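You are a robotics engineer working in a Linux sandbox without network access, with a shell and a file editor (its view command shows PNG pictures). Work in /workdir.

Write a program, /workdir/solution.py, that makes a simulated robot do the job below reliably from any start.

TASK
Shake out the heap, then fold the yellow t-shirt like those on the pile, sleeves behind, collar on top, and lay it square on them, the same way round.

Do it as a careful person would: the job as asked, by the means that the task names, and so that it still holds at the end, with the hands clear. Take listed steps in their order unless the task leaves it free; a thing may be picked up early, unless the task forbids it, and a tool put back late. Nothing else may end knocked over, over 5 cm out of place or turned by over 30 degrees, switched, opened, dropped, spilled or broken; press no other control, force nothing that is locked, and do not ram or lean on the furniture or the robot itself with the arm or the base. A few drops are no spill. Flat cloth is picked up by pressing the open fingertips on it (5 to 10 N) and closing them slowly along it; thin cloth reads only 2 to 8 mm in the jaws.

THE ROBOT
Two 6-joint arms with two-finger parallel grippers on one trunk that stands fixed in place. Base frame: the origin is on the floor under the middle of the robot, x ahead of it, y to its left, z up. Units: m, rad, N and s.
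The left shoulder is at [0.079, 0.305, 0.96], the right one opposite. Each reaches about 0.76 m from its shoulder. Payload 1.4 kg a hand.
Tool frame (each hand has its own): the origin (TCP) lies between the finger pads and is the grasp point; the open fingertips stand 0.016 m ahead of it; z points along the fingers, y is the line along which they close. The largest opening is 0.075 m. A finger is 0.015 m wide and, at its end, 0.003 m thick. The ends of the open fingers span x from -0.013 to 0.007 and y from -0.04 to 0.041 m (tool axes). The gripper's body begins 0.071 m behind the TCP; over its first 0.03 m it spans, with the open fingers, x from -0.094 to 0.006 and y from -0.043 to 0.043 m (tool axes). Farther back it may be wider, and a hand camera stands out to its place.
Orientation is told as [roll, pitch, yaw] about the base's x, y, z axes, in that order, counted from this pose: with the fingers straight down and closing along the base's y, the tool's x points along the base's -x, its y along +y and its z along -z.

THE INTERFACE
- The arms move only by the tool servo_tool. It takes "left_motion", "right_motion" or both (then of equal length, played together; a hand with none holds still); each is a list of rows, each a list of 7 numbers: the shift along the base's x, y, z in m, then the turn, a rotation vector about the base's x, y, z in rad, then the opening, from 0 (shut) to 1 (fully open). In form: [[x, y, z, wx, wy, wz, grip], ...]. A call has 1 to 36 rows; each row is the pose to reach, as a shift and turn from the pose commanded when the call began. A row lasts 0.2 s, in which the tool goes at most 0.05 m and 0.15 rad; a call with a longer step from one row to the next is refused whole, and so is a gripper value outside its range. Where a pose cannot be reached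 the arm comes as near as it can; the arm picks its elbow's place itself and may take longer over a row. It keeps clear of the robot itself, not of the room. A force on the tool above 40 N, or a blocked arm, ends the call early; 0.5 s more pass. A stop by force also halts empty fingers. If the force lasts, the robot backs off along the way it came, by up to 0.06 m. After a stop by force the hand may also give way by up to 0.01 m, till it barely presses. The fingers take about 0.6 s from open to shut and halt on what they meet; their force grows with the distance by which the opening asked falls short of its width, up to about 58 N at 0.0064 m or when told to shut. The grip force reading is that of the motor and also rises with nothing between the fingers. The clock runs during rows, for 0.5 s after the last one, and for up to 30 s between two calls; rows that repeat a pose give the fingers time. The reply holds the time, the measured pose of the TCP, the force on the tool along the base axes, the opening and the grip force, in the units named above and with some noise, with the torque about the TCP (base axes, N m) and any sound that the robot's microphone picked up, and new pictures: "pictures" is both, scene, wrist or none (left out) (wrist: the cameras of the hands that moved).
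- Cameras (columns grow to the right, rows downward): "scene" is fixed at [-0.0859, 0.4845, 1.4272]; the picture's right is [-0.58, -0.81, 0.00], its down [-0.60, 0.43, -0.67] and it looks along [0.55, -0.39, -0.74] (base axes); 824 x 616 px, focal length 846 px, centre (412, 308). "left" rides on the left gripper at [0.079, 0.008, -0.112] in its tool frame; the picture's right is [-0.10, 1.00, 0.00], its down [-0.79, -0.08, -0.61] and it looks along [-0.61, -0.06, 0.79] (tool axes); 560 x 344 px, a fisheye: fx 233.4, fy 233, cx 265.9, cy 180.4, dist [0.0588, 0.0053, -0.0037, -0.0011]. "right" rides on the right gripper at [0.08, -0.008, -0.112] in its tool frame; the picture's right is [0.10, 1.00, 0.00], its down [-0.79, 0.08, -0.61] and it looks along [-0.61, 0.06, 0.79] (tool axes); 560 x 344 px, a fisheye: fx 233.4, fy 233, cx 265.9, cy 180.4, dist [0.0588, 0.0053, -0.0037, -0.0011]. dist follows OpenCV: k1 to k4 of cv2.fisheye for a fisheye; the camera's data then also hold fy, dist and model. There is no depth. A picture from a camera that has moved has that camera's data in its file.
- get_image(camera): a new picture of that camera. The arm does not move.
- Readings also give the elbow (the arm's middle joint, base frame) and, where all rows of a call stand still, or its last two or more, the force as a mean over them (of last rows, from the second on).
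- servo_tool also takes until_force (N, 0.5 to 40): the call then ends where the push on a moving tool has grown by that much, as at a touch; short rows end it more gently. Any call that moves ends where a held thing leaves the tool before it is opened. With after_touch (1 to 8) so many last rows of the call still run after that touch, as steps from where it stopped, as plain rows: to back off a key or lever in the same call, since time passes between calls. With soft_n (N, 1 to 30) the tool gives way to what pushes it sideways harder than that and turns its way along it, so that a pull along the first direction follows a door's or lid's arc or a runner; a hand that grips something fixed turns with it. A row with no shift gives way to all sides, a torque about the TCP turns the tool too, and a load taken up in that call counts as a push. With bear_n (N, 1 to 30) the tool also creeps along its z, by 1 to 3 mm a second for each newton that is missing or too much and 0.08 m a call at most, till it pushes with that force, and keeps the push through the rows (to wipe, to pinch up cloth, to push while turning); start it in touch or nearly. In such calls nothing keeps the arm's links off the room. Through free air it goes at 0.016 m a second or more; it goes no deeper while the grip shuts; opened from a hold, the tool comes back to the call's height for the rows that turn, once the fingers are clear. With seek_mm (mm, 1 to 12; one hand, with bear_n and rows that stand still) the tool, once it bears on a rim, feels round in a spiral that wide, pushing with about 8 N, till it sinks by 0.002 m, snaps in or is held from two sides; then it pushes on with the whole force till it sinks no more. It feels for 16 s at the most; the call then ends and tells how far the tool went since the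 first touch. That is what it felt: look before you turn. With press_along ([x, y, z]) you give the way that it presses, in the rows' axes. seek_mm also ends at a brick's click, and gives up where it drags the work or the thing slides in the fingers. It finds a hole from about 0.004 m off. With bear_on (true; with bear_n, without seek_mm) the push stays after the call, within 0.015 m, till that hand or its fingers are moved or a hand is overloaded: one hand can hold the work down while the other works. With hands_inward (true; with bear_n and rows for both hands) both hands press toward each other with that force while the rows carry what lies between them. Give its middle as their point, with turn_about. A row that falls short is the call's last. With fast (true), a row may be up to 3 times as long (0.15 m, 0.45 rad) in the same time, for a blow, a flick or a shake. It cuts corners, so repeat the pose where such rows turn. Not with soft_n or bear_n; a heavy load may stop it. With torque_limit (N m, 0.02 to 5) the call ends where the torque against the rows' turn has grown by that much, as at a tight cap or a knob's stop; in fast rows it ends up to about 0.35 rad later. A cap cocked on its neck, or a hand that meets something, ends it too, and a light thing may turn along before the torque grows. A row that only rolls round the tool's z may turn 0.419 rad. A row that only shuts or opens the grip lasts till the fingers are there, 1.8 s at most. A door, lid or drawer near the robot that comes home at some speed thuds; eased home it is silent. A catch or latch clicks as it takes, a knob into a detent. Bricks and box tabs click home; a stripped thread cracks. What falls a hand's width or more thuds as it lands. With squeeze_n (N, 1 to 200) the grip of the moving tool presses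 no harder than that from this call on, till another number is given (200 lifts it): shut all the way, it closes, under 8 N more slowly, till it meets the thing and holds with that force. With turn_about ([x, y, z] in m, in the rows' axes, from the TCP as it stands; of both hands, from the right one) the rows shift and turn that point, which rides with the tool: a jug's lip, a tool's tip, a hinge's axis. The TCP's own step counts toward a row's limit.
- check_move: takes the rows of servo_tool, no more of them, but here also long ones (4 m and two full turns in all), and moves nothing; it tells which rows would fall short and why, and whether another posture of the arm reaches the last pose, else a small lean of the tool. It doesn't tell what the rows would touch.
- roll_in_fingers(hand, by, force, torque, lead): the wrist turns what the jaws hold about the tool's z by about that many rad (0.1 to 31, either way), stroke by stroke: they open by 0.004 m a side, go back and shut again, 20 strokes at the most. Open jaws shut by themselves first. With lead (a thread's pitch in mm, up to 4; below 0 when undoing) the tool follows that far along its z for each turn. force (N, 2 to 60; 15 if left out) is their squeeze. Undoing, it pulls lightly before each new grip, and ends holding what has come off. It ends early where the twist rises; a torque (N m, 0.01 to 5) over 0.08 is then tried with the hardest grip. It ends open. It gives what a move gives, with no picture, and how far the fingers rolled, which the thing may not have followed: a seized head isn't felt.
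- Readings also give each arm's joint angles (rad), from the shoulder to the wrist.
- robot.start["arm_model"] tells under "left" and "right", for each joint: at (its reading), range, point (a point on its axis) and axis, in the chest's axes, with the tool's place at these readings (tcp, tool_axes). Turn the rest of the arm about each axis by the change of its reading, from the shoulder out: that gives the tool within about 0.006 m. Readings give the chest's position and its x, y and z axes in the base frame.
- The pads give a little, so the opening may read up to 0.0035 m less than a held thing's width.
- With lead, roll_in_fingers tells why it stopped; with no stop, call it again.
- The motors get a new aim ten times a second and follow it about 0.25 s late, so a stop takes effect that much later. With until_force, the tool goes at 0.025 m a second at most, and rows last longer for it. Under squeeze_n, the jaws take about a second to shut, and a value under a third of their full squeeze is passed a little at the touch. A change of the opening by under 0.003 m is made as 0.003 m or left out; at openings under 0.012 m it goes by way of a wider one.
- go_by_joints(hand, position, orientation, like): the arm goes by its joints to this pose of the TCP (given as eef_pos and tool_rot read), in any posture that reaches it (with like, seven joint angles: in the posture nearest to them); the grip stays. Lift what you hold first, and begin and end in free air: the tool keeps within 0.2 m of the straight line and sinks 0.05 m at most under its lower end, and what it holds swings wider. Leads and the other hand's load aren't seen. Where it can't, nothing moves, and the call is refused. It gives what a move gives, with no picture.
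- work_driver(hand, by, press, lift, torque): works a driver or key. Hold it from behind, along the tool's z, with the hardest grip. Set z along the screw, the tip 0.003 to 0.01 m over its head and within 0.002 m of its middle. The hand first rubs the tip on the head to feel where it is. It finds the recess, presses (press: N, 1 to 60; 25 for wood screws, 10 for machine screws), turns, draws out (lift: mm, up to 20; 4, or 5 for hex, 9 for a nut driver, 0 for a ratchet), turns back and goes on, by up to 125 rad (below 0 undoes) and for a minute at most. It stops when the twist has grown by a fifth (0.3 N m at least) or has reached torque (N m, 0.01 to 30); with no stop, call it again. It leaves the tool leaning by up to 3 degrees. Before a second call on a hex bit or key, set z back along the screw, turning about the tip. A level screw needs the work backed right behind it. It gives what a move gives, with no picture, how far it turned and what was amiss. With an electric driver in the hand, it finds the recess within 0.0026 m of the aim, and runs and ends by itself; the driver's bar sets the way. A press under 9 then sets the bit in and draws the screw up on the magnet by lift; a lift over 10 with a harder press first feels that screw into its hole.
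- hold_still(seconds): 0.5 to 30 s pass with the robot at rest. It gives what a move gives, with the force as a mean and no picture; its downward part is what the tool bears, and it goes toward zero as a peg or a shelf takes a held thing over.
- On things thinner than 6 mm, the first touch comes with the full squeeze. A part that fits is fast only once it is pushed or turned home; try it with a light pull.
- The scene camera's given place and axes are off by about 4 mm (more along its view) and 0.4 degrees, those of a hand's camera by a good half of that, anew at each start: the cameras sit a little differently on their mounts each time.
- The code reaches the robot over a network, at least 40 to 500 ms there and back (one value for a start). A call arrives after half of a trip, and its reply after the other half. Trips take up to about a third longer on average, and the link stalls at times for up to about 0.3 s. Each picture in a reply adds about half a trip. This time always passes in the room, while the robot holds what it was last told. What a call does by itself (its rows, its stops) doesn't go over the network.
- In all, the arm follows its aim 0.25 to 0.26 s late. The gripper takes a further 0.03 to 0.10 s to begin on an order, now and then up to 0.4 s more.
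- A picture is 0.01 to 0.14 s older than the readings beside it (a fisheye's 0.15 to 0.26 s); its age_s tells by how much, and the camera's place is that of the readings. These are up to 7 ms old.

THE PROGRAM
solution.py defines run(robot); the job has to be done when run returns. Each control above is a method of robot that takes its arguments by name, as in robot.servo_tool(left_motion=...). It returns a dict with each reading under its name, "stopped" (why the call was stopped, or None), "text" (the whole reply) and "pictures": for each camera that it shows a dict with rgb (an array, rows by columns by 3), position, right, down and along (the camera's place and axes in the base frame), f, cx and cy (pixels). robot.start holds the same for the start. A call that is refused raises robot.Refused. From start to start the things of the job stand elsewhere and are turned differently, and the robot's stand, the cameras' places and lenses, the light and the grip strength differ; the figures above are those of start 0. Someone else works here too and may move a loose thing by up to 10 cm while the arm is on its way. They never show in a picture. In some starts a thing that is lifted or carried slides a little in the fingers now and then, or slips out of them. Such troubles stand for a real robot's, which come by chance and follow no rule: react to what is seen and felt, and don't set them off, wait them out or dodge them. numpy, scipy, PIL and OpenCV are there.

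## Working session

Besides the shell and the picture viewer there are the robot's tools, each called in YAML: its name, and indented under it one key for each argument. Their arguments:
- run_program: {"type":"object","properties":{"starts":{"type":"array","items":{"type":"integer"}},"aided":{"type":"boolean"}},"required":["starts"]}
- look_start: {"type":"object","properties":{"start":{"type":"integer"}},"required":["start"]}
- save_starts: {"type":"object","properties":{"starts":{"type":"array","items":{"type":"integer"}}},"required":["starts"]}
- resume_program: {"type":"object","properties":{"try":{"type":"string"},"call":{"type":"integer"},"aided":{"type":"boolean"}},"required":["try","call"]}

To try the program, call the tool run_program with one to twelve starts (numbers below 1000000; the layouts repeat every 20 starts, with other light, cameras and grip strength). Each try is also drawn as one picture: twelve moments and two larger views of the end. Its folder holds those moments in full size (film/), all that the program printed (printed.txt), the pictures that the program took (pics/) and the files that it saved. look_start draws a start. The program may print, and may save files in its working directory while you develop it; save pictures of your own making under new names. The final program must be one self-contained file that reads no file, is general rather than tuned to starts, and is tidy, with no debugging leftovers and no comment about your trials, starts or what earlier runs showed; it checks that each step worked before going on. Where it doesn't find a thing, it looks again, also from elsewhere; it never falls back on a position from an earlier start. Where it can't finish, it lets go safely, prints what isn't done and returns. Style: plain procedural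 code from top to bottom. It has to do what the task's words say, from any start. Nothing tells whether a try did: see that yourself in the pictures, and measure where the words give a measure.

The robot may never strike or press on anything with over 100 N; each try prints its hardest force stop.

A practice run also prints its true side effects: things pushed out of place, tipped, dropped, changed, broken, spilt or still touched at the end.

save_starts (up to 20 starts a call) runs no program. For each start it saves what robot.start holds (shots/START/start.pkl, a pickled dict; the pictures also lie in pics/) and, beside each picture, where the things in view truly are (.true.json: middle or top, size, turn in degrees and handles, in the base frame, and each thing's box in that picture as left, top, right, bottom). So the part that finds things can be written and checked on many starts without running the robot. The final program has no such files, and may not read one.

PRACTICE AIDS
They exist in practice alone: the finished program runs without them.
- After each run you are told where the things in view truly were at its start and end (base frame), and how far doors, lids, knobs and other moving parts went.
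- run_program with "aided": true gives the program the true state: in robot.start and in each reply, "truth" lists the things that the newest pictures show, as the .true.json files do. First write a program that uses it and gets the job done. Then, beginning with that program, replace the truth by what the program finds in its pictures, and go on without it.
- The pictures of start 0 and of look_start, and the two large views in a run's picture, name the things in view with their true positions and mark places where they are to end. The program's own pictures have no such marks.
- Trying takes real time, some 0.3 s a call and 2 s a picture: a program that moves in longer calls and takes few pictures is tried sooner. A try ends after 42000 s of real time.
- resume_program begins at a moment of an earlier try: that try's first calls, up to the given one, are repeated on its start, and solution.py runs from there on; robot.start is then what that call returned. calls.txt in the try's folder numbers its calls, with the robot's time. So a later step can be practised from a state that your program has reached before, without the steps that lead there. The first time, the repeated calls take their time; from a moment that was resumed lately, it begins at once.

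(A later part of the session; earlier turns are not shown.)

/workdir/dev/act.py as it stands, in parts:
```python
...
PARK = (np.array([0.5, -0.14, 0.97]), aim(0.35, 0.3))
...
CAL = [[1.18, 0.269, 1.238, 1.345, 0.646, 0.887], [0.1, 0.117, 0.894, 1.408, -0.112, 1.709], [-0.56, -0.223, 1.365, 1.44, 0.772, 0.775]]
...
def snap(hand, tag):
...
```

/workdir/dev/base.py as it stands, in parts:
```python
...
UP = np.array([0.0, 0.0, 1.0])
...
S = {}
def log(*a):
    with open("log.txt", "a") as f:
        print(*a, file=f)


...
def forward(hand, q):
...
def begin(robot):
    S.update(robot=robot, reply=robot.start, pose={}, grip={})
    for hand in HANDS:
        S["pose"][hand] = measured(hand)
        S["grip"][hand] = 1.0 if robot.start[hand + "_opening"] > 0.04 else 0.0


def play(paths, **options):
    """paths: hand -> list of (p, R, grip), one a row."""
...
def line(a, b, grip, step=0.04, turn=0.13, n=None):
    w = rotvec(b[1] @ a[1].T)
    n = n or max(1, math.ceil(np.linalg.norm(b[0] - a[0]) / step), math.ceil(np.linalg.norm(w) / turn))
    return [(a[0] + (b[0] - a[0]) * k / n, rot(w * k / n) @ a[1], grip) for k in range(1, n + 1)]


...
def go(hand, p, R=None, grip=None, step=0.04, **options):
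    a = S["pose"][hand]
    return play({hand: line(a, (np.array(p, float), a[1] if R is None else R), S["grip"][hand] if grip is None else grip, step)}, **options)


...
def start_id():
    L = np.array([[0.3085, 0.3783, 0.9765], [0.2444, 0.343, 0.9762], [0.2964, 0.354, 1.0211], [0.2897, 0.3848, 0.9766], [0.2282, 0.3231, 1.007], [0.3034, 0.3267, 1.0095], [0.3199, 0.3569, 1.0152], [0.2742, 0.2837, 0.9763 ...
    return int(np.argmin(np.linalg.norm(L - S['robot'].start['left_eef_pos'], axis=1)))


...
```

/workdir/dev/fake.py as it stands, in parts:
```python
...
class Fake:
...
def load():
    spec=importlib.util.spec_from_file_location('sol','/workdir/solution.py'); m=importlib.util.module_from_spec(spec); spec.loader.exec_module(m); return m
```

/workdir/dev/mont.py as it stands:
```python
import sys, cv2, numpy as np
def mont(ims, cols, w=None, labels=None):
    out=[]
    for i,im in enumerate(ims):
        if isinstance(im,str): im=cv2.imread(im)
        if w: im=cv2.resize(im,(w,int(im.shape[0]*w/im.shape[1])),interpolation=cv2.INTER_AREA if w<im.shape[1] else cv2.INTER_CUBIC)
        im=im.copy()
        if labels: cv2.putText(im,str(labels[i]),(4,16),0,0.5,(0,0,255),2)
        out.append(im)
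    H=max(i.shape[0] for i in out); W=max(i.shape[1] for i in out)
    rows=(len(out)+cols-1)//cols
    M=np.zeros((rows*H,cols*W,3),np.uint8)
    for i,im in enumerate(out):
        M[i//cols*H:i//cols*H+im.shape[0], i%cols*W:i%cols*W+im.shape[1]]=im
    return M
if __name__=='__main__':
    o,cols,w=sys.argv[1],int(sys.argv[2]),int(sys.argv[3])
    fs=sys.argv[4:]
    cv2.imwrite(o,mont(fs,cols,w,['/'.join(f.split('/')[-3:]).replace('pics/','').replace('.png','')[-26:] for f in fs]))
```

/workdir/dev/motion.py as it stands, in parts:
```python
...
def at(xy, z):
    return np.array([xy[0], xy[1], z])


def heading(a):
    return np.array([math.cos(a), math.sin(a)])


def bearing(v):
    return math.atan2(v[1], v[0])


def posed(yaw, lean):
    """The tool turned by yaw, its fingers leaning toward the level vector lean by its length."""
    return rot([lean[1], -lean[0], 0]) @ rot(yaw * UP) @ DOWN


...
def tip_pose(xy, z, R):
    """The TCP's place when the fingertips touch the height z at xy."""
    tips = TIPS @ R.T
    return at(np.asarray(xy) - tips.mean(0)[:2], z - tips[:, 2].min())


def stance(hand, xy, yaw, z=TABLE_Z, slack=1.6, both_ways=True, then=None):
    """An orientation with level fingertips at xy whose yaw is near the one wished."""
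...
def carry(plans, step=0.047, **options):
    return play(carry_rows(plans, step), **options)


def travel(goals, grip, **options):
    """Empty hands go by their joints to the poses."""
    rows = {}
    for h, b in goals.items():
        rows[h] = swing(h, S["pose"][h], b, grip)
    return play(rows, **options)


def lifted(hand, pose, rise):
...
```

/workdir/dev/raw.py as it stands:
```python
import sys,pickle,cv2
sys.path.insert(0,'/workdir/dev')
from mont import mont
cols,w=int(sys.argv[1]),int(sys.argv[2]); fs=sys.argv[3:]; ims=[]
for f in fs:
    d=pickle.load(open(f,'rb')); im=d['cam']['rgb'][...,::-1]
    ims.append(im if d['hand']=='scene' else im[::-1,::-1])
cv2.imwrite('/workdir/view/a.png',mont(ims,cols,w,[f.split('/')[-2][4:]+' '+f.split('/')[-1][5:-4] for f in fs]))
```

View /workdir/view/a.png

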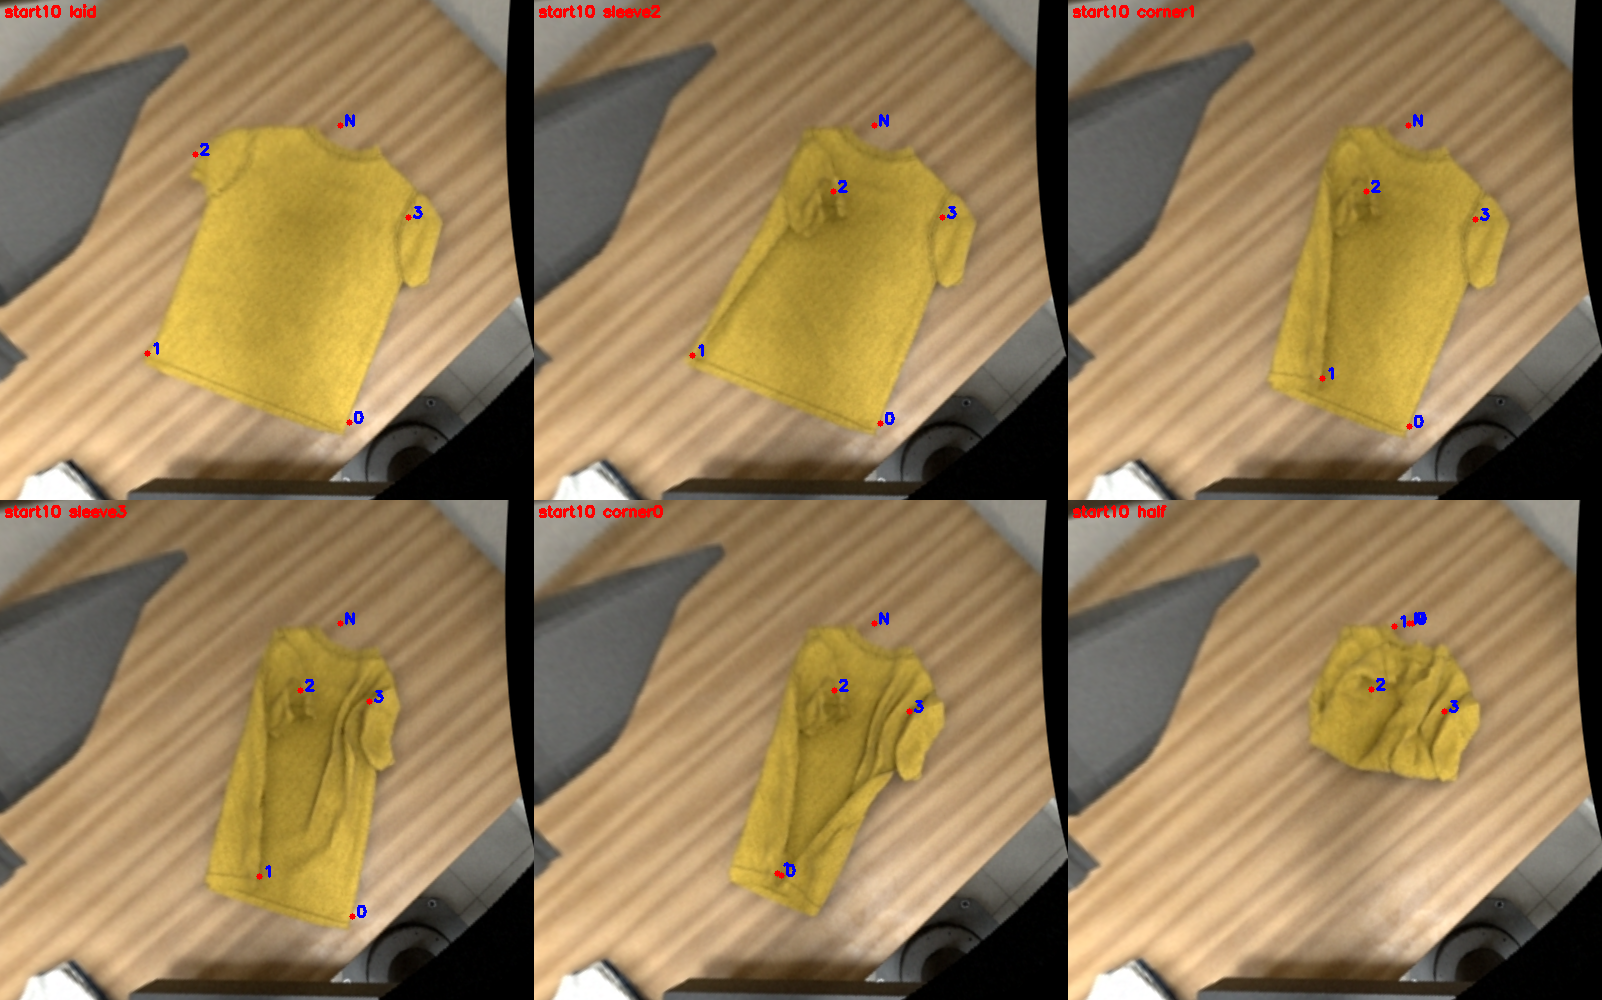

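```bash
cd /workdir; ls runs/009_start10/ | grep shot | tr '\n' ' '; python3 dev/raw.py 3 530 $(ls runs/009_start10/shot* | tail -15 | grep -v "left_half")
```

```text
shot_174_01_left_begin.pkl shot_178_02_right_hover.pkl shot_178_03_left_hover.pkl shot_183_04_right_shut.pkl shot_183_05_left_shut.pkl shot_188_06_left_hang.pkl shot_188_07_right_hang.pkl shot_188_08_scene_hang.pkl shot_198_09_left_laid.pkl shot_202_10_left_hover.pkl shot_205_11_left_shut.pkl shot_208_12_left_over.pkl shot_208_13_scene_over.pkl shot_215_14_left_sleeve2.pkl shot_220_15_left_hover.pkl shot_227_16_left_shut.pkl shot_229_17_left_over.pkl shot_229_18_scene_over.pkl shot_236_19_left_corner1.pkl shot_241_20_left_hover.pkl shot_244_21_left_shut.pkl shot_246_22_left_over.pkl shot_246_23_scene_over.pkl shot_253_24_left_sleeve3.pkl shot_258_25_left_hover.pkl shot_261_26_left_shut.pkl shot_263_27_left_over.pkl shot_263_28_scene_over.pkl shot_270_29_left_corner0.pkl shot_273_30_left_hover.pkl shot_276_31_left_shut.pkl shot_280_32_left_over.pkl shot_280_33_scene_over.pkl shot_286_34_left_half.pkl shot_293_35_left_hover.pkl shot_297_36_left_shut.pkl shot_299_37_scene_hang.pkl shot_299_38_right_hang.pkl shot_307_39_scene_hang2.pkl shot_307_40_left_hang2.pkl shot_310_41_left_down.pkl shot_317_42_left_pile.pkl shot_317_43_scene_pile.pkl 
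```

View /workdir/view/a.png

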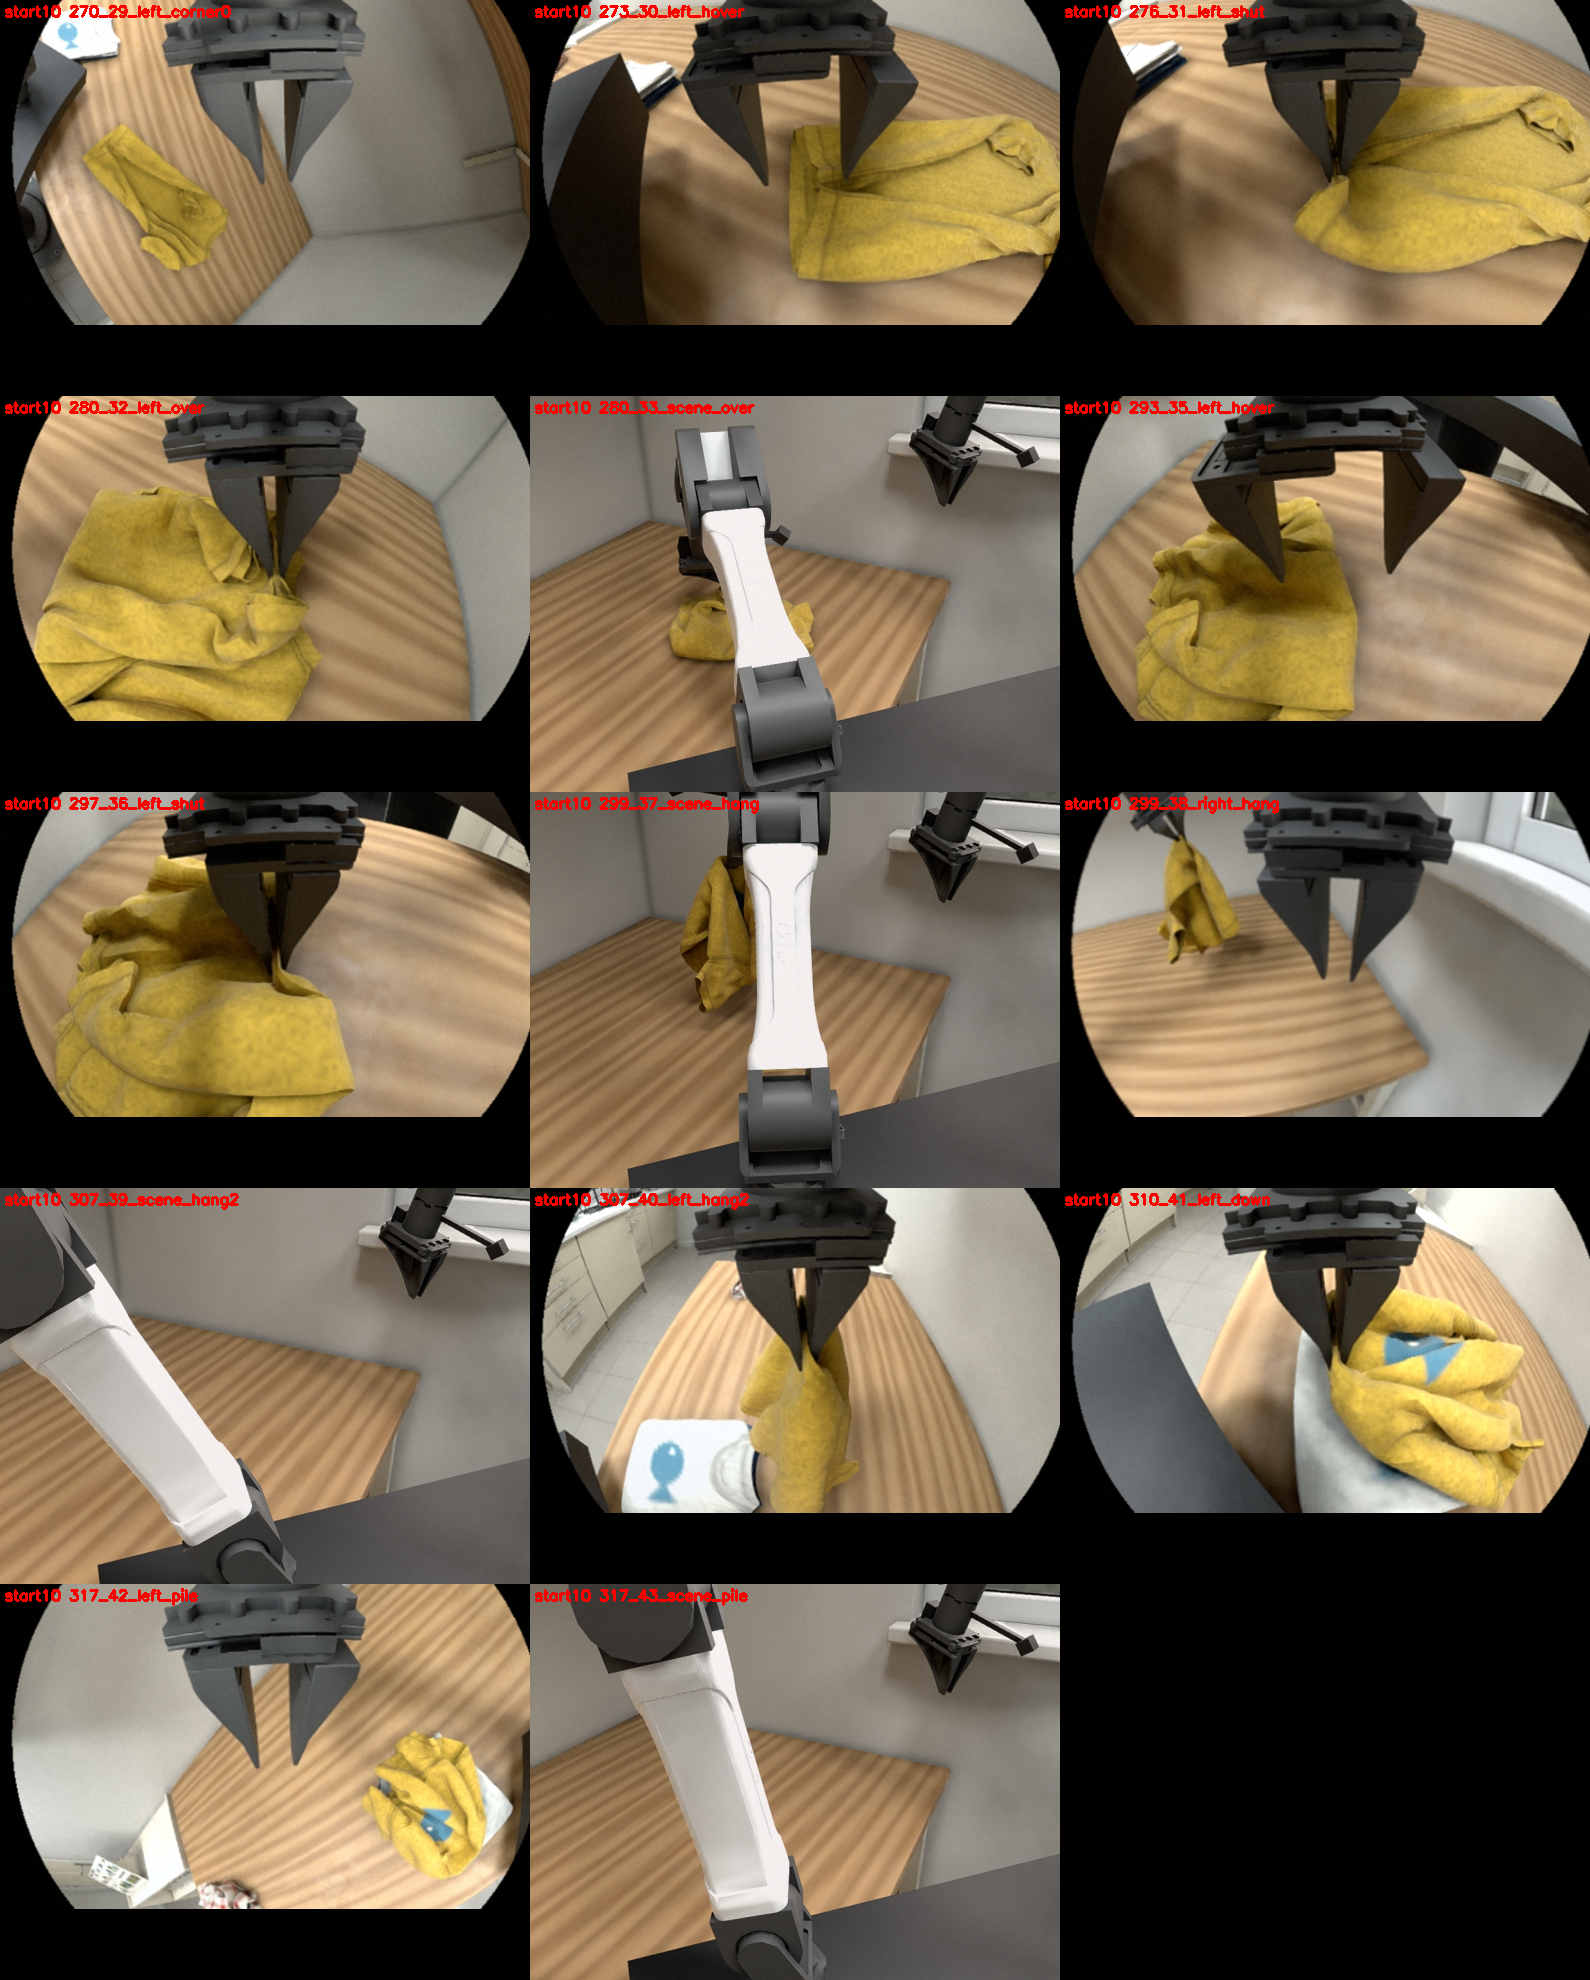

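```bash
cd /workdir; cat > dev/e7.py <<'E'


def piles(tag):
    r = snap("left", tag)
    out = {t["name"]: (np.array(t["centre"]), t["yaw"], t["tilt"]) for t in r["truth"] if "folded" in t["name"]}
    log("PILE", tag, out)
    return out


def run(robot):
    begin(robot)
    t0 = time.time()
    k = [0, 10, 11, 12, 13, 14, 16, 17].index(start_id())
    try:
        travel({"right": PARK, "left": forward("left", np.array(CAL[0]))}, 1)
        c, yaw, _ = piles("start")["folded white t-shirt"]
        d = heading(math.radians(yaw + 90))
        if k < 4:
            press = (3, 6, 12, 20)[k]
            y0 = 0.6
            R = posed(y0, (0, 0))
            p = tip_pose(c[:2], 0.782, R)
            travel({"left": lifted("left", (p, R), 0.08)}, 1)
            carry({"left": ([p + 0.006 * UP], R)})
            a = (p + 0.006 * UP, R)
            b = (a[0] + [0.15, 0.03, 0], posed(y0 + 1.2, (0, 0)))
            play({"left": [(*a, 1)] * 6 + line(a, b, 1, 0.012, 0.08)}, bear_n=press)
            piles("moved")
            a, b = S["pose"]["left"], (at(p[:2], S["pose"]["left"][0][2]), R)
            play({"left": [(*a, 1)] * 3 + line(a, b, 1, 0.012, 0.08)}, bear_n=press)
            go("left", S["pose"]["left"][0] + 0.08 * UP)
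        else:
            n = np.array([d[1], -d[0]])
            for sign, centre in ((1, c[:2]), (-1, None)):
                if centre is None:
                    c, yaw, _ = piles("moved")["folded white t-shirt"]
                    d = heading(math.radians(yaw + 90))
                    n, centre = np.array([d[1], -d[0]]), c[:2]
                u = sign * n
                off = (0.0, 0.0, 0.05, 0.08)[k - 4] * d
                g = (1, 1, 1, 0)[k - 4]
                p, R = stance("left", centre + off - 0.125 * u, bearing(u), slack=0.2)
                p = p + (0.008, 0.025, 0.008, 0.008)[k - 4] * UP
                travel({"left": lifted("left", (p, R), 0.1)}, g)
                carry({"left": ([p], R)})
                carry({"left": ([p + at((0.09 if sign > 0 else 0.09) * u, 0)], R)}, step=0.015)
                p = S["pose"]["left"][0]
                carry({"left": ([p - at(0.015 * u, 0), p - at(0.015 * u, -0.1)], R)})
                travel({"left": forward("left", np.array(CAL[0]))}, 0)
        travel({"left": forward("left", np.array(CAL[0]))}, 0)
        piles("end")
    except Exception as e:
        import traceback
        log(traceback.format_exc())
        print(repr(e))
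    print(round(time.time() - t0))
E
cat dev/base.py dev/motion.py dev/act.py dev/e7.py > solution.py
cat > /tmp/dry/d7.py <<'E'
import sys; sys.path.insert(0,'/workdir/dev')
import fake, numpy as np
m=fake.load()
for s in (0,11,13,16,17):
  f=fake.Fake(m,s,lambda s:[dict(name='folded white t-shirt',centre=[0.05,0.58,0.77],yaw=-40,tilt=0)])
  m.run(f); print(f.r['t'])
E
cd /tmp/dry; rm -f log.txt *.pkl; python3 d7.py; grep -A8 "Trace\|unreach" log.txt
```

```text
0
17.900000000000002
0
18.5
0
29.200000000000006
0
29.800000000000008
0
29.800000000000008
```

run_program:
  starts: [0,10,11,12,13,14,16,17]
  aided: true

```text
start 0: the program ran to its end; ended at 19 s after 10 calls; force stops 0; side effects: none; picture: runs/010_start0/film.png
truly, at the start (base frame, m): yellow t-shirt middle [0.317, 0.342, 0.767], its own corners (two of the hem, then the upper outer ends) [[0.336, 0.289, 0.742], [0.386, 0.355, 0.742], [0.398, 0.397, 0.741], [0.277, 0.26, 0.741]], the middle of its top edge [0.285, 0.442, 0.749], 20% lying open; folded white t-shirt middle [0.078, 0.584, 0.771], turned -43.0 degrees; folded blue t-shirt middle [0.082, 0.595, 0.75], turned -46.0 degrees
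truly, at the end (base frame, m): yellow t-shirt middle [0.317, 0.342, 0.767], its own corners (two of the hem, then the upper outer ends) [[0.336, 0.289, 0.742], [0.386, 0.355, 0.742], [0.398, 0.397, 0.741], [0.277, 0.26, 0.741]], the middle of its top edge [0.285, 0.442, 0.749], 20% lying open; folded white t-shirt middle [0.088, 0.577, 0.771], turned -52.0 degrees; folded blue t-shirt middle [0.097, 0.581, 0.75], turned -55.0 degrees
48

start 10: the program ran to its end; ended at 19 s after 10 calls; force stops 0; side effects: tee pile was pushed out of place; picture: runs/010_start10/film.png
truly, at the start (base frame, m): yellow t-shirt middle [0.326, 0.348, 0.767], its own corners (two of the hem, then the upper outer ends) [[0.378, 0.322, 0.742], [0.368, 0.405, 0.742], [0.347, 0.444, 0.741], [0.355, 0.261, 0.741]], the middle of its top edge [0.234, 0.397, 0.749], 20% lying open; folded white t-shirt middle [0.048, 0.572, 0.771], turned -40.0 degrees; folded blue t-shirt middle [0.05, 0.586, 0.75], turned -42.0 degrees
truly, at the end (base frame, m): yellow t-shirt middle [0.326, 0.348, 0.767], its own corners (two of the hem, then the upper outer ends) [[0.378, 0.322, 0.742], [0.368, 0.405, 0.742], [0.347, 0.444, 0.741], [0.355, 0.261, 0.741]], the middle of its top edge [0.234, 0.397, 0.749], 20% lying open; folded white t-shirt middle [0.078, 0.615, 0.771], turned 3.0 degrees; folded blue t-shirt middle [0.006, 0.609, 0.75], turned -34.0 degrees
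46

start 11: the program ran to its end; ended at 21 s after 10 calls; force stops 0; side effects: tee pile was pushed out of place; picture: runs/010_start11/film.png
truly, at the start (base frame, m): yellow t-shirt middle [0.324, 0.346, 0.767], its own corners (two of the hem, then the upper outer ends) [[0.369, 0.31, 0.742], [0.376, 0.393, 0.742], [0.364, 0.435, 0.741], [0.335, 0.255, 0.741]], the middle of its top edge [0.244, 0.413, 0.749], 20% lying open; folded white t-shirt middle [0.095, 0.602, 0.771], turned -44.0 degrees; folded blue t-shirt middle [0.099, 0.612, 0.75], turned -47.0 degrees
truly, at the end (base frame, m): yellow t-shirt middle [0.324, 0.346, 0.767], its own corners (two of the hem, then the upper outer ends) [[0.369, 0.31, 0.742], [0.376, 0.393, 0.742], [0.364, 0.435, 0.741], [0.335, 0.255, 0.741]], the middle of its top edge [0.244, 0.413, 0.749], 20% lying open; folded white t-shirt middle [0.142, 0.633, 0.771], turned -30.0 degrees; folded blue t-shirt middle [0.14, 0.649, 0.75], turned -33.0 degrees
49

start 12: the program ran to its end; ended at 22 s after 10 calls; force stops 0; side effects: tee pile was pushed out of place; picture: runs/010_start12/film.png
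truly, at the start (base frame, m): yellow t-shirt middle [0.313, 0.342, 0.767], its own corners (two of the hem, then the upper outer ends) [[0.319, 0.285, 0.742], [0.383, 0.338, 0.742], [0.405, 0.375, 0.741], [0.254, 0.272, 0.741]], the middle of its top edge [0.306, 0.446, 0.749], 20% lying open; folded white t-shirt middle [-0.026, 0.585, 0.771], turned -51.0 degrees; folded blue t-shirt middle [-0.018, 0.591, 0.75], turned -53.0 degrees
truly, at the end (base frame, m): yellow t-shirt middle [0.313, 0.342, 0.767], its own corners (two of the hem, then the upper outer ends) [[0.319, 0.285, 0.742], [0.383, 0.338, 0.742], [0.405, 0.375, 0.741], [0.254, 0.272, 0.741]], the middle of its top edge [0.306, 0.446, 0.749], 20% lying open; folded white t-shirt middle [0.032, 0.581, 0.771], turned -18.0 degrees; folded blue t-shirt middle [0.033, 0.589, 0.75], turned -21.0 degrees
50

start 13: the program ran to its end; ended at 32 s after 15 calls; force stops 2, the hardest at 51 N; side effects: none; picture: runs/010_start13/film.png
truly, at the start (base frame, m): yellow t-shirt middle [0.317, 0.342, 0.767], its own corners (two of the hem, then the upper outer ends) [[0.339, 0.289, 0.742], [0.386, 0.358, 0.742], [0.396, 0.4, 0.741], [0.281, 0.258, 0.741]], the middle of its top edge [0.281, 0.44, 0.749], 20% lying open; folded white t-shirt middle [0.04, 0.641, 0.771], turned -53.0 degrees; folded blue t-shirt middle [0.05, 0.645, 0.75], turned -56.0 degrees
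truly, at the end (base frame, m): yellow t-shirt middle [0.317, 0.342, 0.767], its own corners (two of the hem, then the upper outer ends) [[0.339, 0.289, 0.742], [0.386, 0.358, 0.742], [0.396, 0.4, 0.741], [0.281, 0.258, 0.741]], the middle of its top edge [0.281, 0.44, 0.749], 20% lying open; folded white t-shirt middle [0.006, 0.677, 0.771], turned -48.0 degrees; folded blue t-shirt middle [0.035, 0.665, 0.75], turned -56.0 degrees
58

start 14: the program ran to its end; ended at 28 s after 15 calls; force stops 0; side effects: none; picture: runs/010_start14/film.png
truly, at the start (base frame, m): yellow t-shirt middle [0.301, 0.351, 0.767], its own corners (two of the hem, then the upper outer ends) [[0.254, 0.319, 0.742], [0.331, 0.287, 0.742], [0.374, 0.287, 0.741], [0.211, 0.369, 0.741]], the middle of its top edge [0.389, 0.407, 0.749], 20% lying open; folded white t-shirt middle [0.045, 0.658, 0.771], turned -22.0 degrees; folded blue t-shirt middle [0.045, 0.669, 0.75], turned -25.0 degrees
truly, at the end (base frame, m): yellow t-shirt middle [0.301, 0.351, 0.767], its own corners (two of the hem, then the upper outer ends) [[0.254, 0.319, 0.742], [0.331, 0.287, 0.742], [0.374, 0.287, 0.741], [0.211, 0.369, 0.741]], the middle of its top edge [0.389, 0.407, 0.749], 20% lying open; folded white t-shirt middle [0.048, 0.656, 0.771], turned -14.0 degrees; folded blue t-shirt middle [0.057, 0.663, 0.75], turned -19.0 degrees
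49

start 16: the program ran to its end; ended at 28 s after 15 calls; force stops 0; side effects: none; picture: runs/010_start16/film.png
truly, at the start (base frame, m): yellow t-shirt middle [0.33, 0.357, 0.767], its own corners (two of the hem, then the upper outer ends) [[0.386, 0.368, 0.742], [0.327, 0.427, 0.742], [0.288, 0.445, 0.741], [0.405, 0.306, 0.741]], the middle of its top edge [0.227, 0.34, 0.749], 20% lying open; folded white t-shirt middle [0.066, 0.591, 0.771], turned -40.0 degrees; folded blue t-shirt middle [0.069, 0.605, 0.75], turned -42.0 degrees
truly, at the end (base frame, m): yellow t-shirt middle [0.33, 0.357, 0.767], its own corners (two of the hem, then the upper outer ends) [[0.386, 0.368, 0.742], [0.327, 0.427, 0.742], [0.288, 0.445, 0.741], [0.405, 0.306, 0.741]], the middle of its top edge [0.227, 0.34, 0.749], 20% lying open; folded white t-shirt middle [0.073, 0.566, 0.771], turned -35.0 degrees; folded blue t-shirt middle [0.077, 0.578, 0.75], turned -37.0 degrees
54

start 17: the program ran to its end; ended at 30 s after 15 calls; force stops 0; side effects: none; picture: runs/010_start17/film.png
truly, at the start (base frame, m): yellow t-shirt middle [0.302, 0.35, 0.767], its own corners (two of the hem, then the upper outer ends) [[0.258, 0.313, 0.742], [0.338, 0.289, 0.742], [0.381, 0.293, 0.741], [0.21, 0.358, 0.741]], the middle of its top edge [0.383, 0.415, 0.749], 20% lying open; folded white t-shirt middle [0.049, 0.563, 0.771], turned -23.0 degrees; folded blue t-shirt middle [0.049, 0.574, 0.75], turned -26.0 degrees
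truly, at the end (base frame, m): yellow t-shirt middle [0.302, 0.35, 0.767], its own corners (two of the hem, then the upper outer ends) [[0.258, 0.313, 0.742], [0.338, 0.289, 0.742], [0.381, 0.293, 0.741], [0.21, 0.358, 0.741]], the middle of its top edge [0.383, 0.415, 0.749], 20% lying open; folded white t-shirt middle [0.027, 0.532, 0.771], turned -20.0 degrees; folded blue t-shirt middle [0.039, 0.553, 0.75], turned -34.0 degrees
51
```

```bash
cd /workdir; for s in 0 10 11 12 13 14 16 17; do echo == $s; grep "PILE\|stopped" runs/010_start$s/log.txt | sed 's/folded //g; s/ t-shirt//g; s/array//g' | cut -c1-220; done; grep -v SNAP runs/010_start10/log.txt | cut -c1-200
```

```text
== 0
PILE start {'white': (([0.078, 0.584, 0.771]), -43.0, 0), 'blue': (([0.082, 0.595, 0.75 ]), -46.0, 0)}
PILE moved {'white': (([0.199, 0.569, 0.769]), -41.0, 0), 'blue': (([0.202, 0.582, 0.75 ]), -44.0, 0)}
PILE end {'white': (([0.088, 0.577, 0.771]), -52.0, 0), 'blue': (([0.097, 0.581, 0.75 ]), -55.0, 0)}
== 10
PILE start {'white': (([0.048, 0.572, 0.771]), -40.0, 0), 'blue': (([0.05 , 0.586, 0.75 ]), -42.0, 0)}
PILE moved {'white': (([0.196, 0.608, 0.768]), 27.0, 0), 'blue': (([0.139, 0.567, 0.75 ]), -10.0, 0)}
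PILE end {'white': (([0.078, 0.615, 0.771]), 3.0, 0), 'blue': (([0.006, 0.609, 0.75 ]), -34.0, 0)}
== 11
PILE start {'white': (([0.095, 0.602, 0.771]), -44.0, 0), 'blue': (([0.099, 0.612, 0.75 ]), -47.0, 0)}
PILE moved {'white': (([0.21 , 0.611, 0.768]), -11.0, 0), 'blue': (([0.209, 0.618, 0.75 ]), -14.0, 0)}
PILE end {'white': (([0.142, 0.633, 0.771]), -30.0, 0), 'blue': (([0.14 , 0.649, 0.75 ]), -33.0, 0)}
== 12
PILE start {'white': (([-0.026,  0.585,  0.771]), -51.0, 0), 'blue': (([-0.018,  0.591,  0.75 ]), -53.0, 0)}
PILE moved {'white': (([0.086, 0.548, 0.768]), -9.0, 0), 'blue': (([0.085, 0.555, 0.75 ]), -12.0, 0)}
PILE end {'white': (([0.032, 0.581, 0.771]), -18.0, 0), 'blue': (([0.033, 0.589, 0.75 ]), -21.0, 0)}
== 13
PILE start {'white': (([0.04 , 0.641, 0.771]), -53.0, 0), 'blue': (([0.05 , 0.645, 0.75 ]), -56.0, 0)}
  t=9.1 (3.7s real) left to [-0.033  0.738  0.764] err [-0.001 -0.001  0.036] [ 0.01  -0.028 -0.003] F [-2.6, 9.0, 5.4] open 0.0748 0.1 stopped in row 3 (left hand): the force on the tool passed its limit at 40 N (the re
  t=11.1 (5.5s real) left to [0.021 0.667 0.764] err [-0.052  0.07   0.04 ] [ 0.192  0.116 -0.008] F [-1.5, -1.8, 17.6] open 0.0748 0.0 stopped in row 6 (left hand): the force on the tool passed its limit at 51 N (the re
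PILE moved {'white': (([0.04 , 0.641, 0.771]), -53.0, 0), 'blue': (([0.049, 0.646, 0.75 ]), -56.0, 0)}
PILE end {'white': (([0.006, 0.677, 0.771]), -48.0, 0), 'blue': (([0.035, 0.665, 0.75 ]), -56.0, 0)}
== 14
PILE start {'white': (([0.045, 0.658, 0.771]), -22.0, 0), 'blue': (([0.045, 0.669, 0.75 ]), -25.0, 0)}
PILE moved {'white': (([0.108, 0.636, 0.771]), -19.0, 0), 'blue': (([0.11 , 0.645, 0.75 ]), -22.0, 0)}
PILE end {'white': (([0.048, 0.656, 0.771]), -14.0, 0), 'blue': (([0.057, 0.663, 0.75 ]), -19.0, 0)}
== 16
PILE start {'white': (([0.066, 0.591, 0.771]), -40.0, 0), 'blue': (([0.069, 0.605, 0.75 ]), -42.0, 0)}
PILE moved {'white': (([0.118, 0.536, 0.771]), -41.0, 0), 'blue': (([0.124, 0.548, 0.75 ]), -44.0, 0)}
PILE end {'white': (([0.073, 0.566, 0.771]), -35.0, 0), 'blue': (([0.077, 0.578, 0.75 ]), -37.0, 0)}
== 17
PILE start {'white': (([0.049, 0.563, 0.771]), -23.0, 0), 'blue': (([0.049, 0.574, 0.75 ]), -26.0, 0)}
PILE moved {'white': (([0.076, 0.522, 0.771]), -42.0, 0), 'blue': (([0.079, 0.535, 0.75 ]), -44.0, 0)}
PILE end {'white': (([0.027, 0.532, 0.771]), -20.0, 0), 'blue': (([0.039, 0.553, 0.75 ]), -34.0, 0)}
  t=2.8 (3.7s real) right to [ 0.5  -0.14  0.97] err [0.002 0.    0.002] [-0.004  0.002 -0.006] F [-8.4, -3.4, -3.4] open 0.0749 0.1   
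  t=2.8 (3.7s real) left to [0.078 0.679 1.104] err [-0.001 -0.004 -0.001] [-0.004 -0.006  0.004] F [0.8, 0.9, -0.2] open 0.0749 0.0   
PILE start {'folded white t-shirt': (array([0.048, 0.572, 0.771]), -40.0, 0), 'folded blue t-shirt': (array([0.05 , 0.586, 0.75 ]), -42.0, 0)}
  t=5.0 (2.7s real) left to [0.046 0.57  0.878] err [ 0.001  0.003 -0.001] [-0.001  0.007 -0.001] F [0.7, 5.0, -0.7] open 0.0749 0.1   
  t=6.0 (1.5s real) left to [0.046 0.57  0.804] err [0.001 0.001 0.003] [ 0.007  0.002 -0.001] F [0.5, -0.5, 3.3] open 0.0749 0.2   
  t=10.9 (12.6s real) left to [0.196 0.6   0.804] err [-0.006 -0.011 -0.012] [-0.038  0.017 -0.026] F [-4.1, -2.2, 6.6] open 0.0749 0.1   
PILE moved {'folded white t-shirt': (array([0.196, 0.608, 0.768]), 27.0, 0), 'folded blue t-shirt': (array([0.139, 0.567, 0.75 ]), -10.0, 0)}
  t=15.4 (13.7s real) left to [0.046 0.57  0.792] err [ 0.012  0.007 -0.002] [-0.014 -0.068  0.038] F [5.4, -1.4, 13.9] open 0.0745 0.0   
  t=16.5 (3.1s real) left to [0.058 0.578 0.87 ] err [-0.005  0.002 -0.004] [ 0.012  0.015 -0.006] F [0.2, 0.6, -3.2] open 0.0749 0.1   
  t=18.4 (3.7s real) left to [0.078 0.679 1.104] err [-0.001  0.002 -0.001] [-0.003  0.005 -0.002] F [-1.0, -2.6, -2.8] open 0.0 45.9   
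PILE end {'folded white t-shirt': (array([0.078, 0.615, 0.771]), 3.0, 0), 'folded blue t-shirt': (array([0.006, 0.609, 0.75 ]), -34.0, 0)}
```

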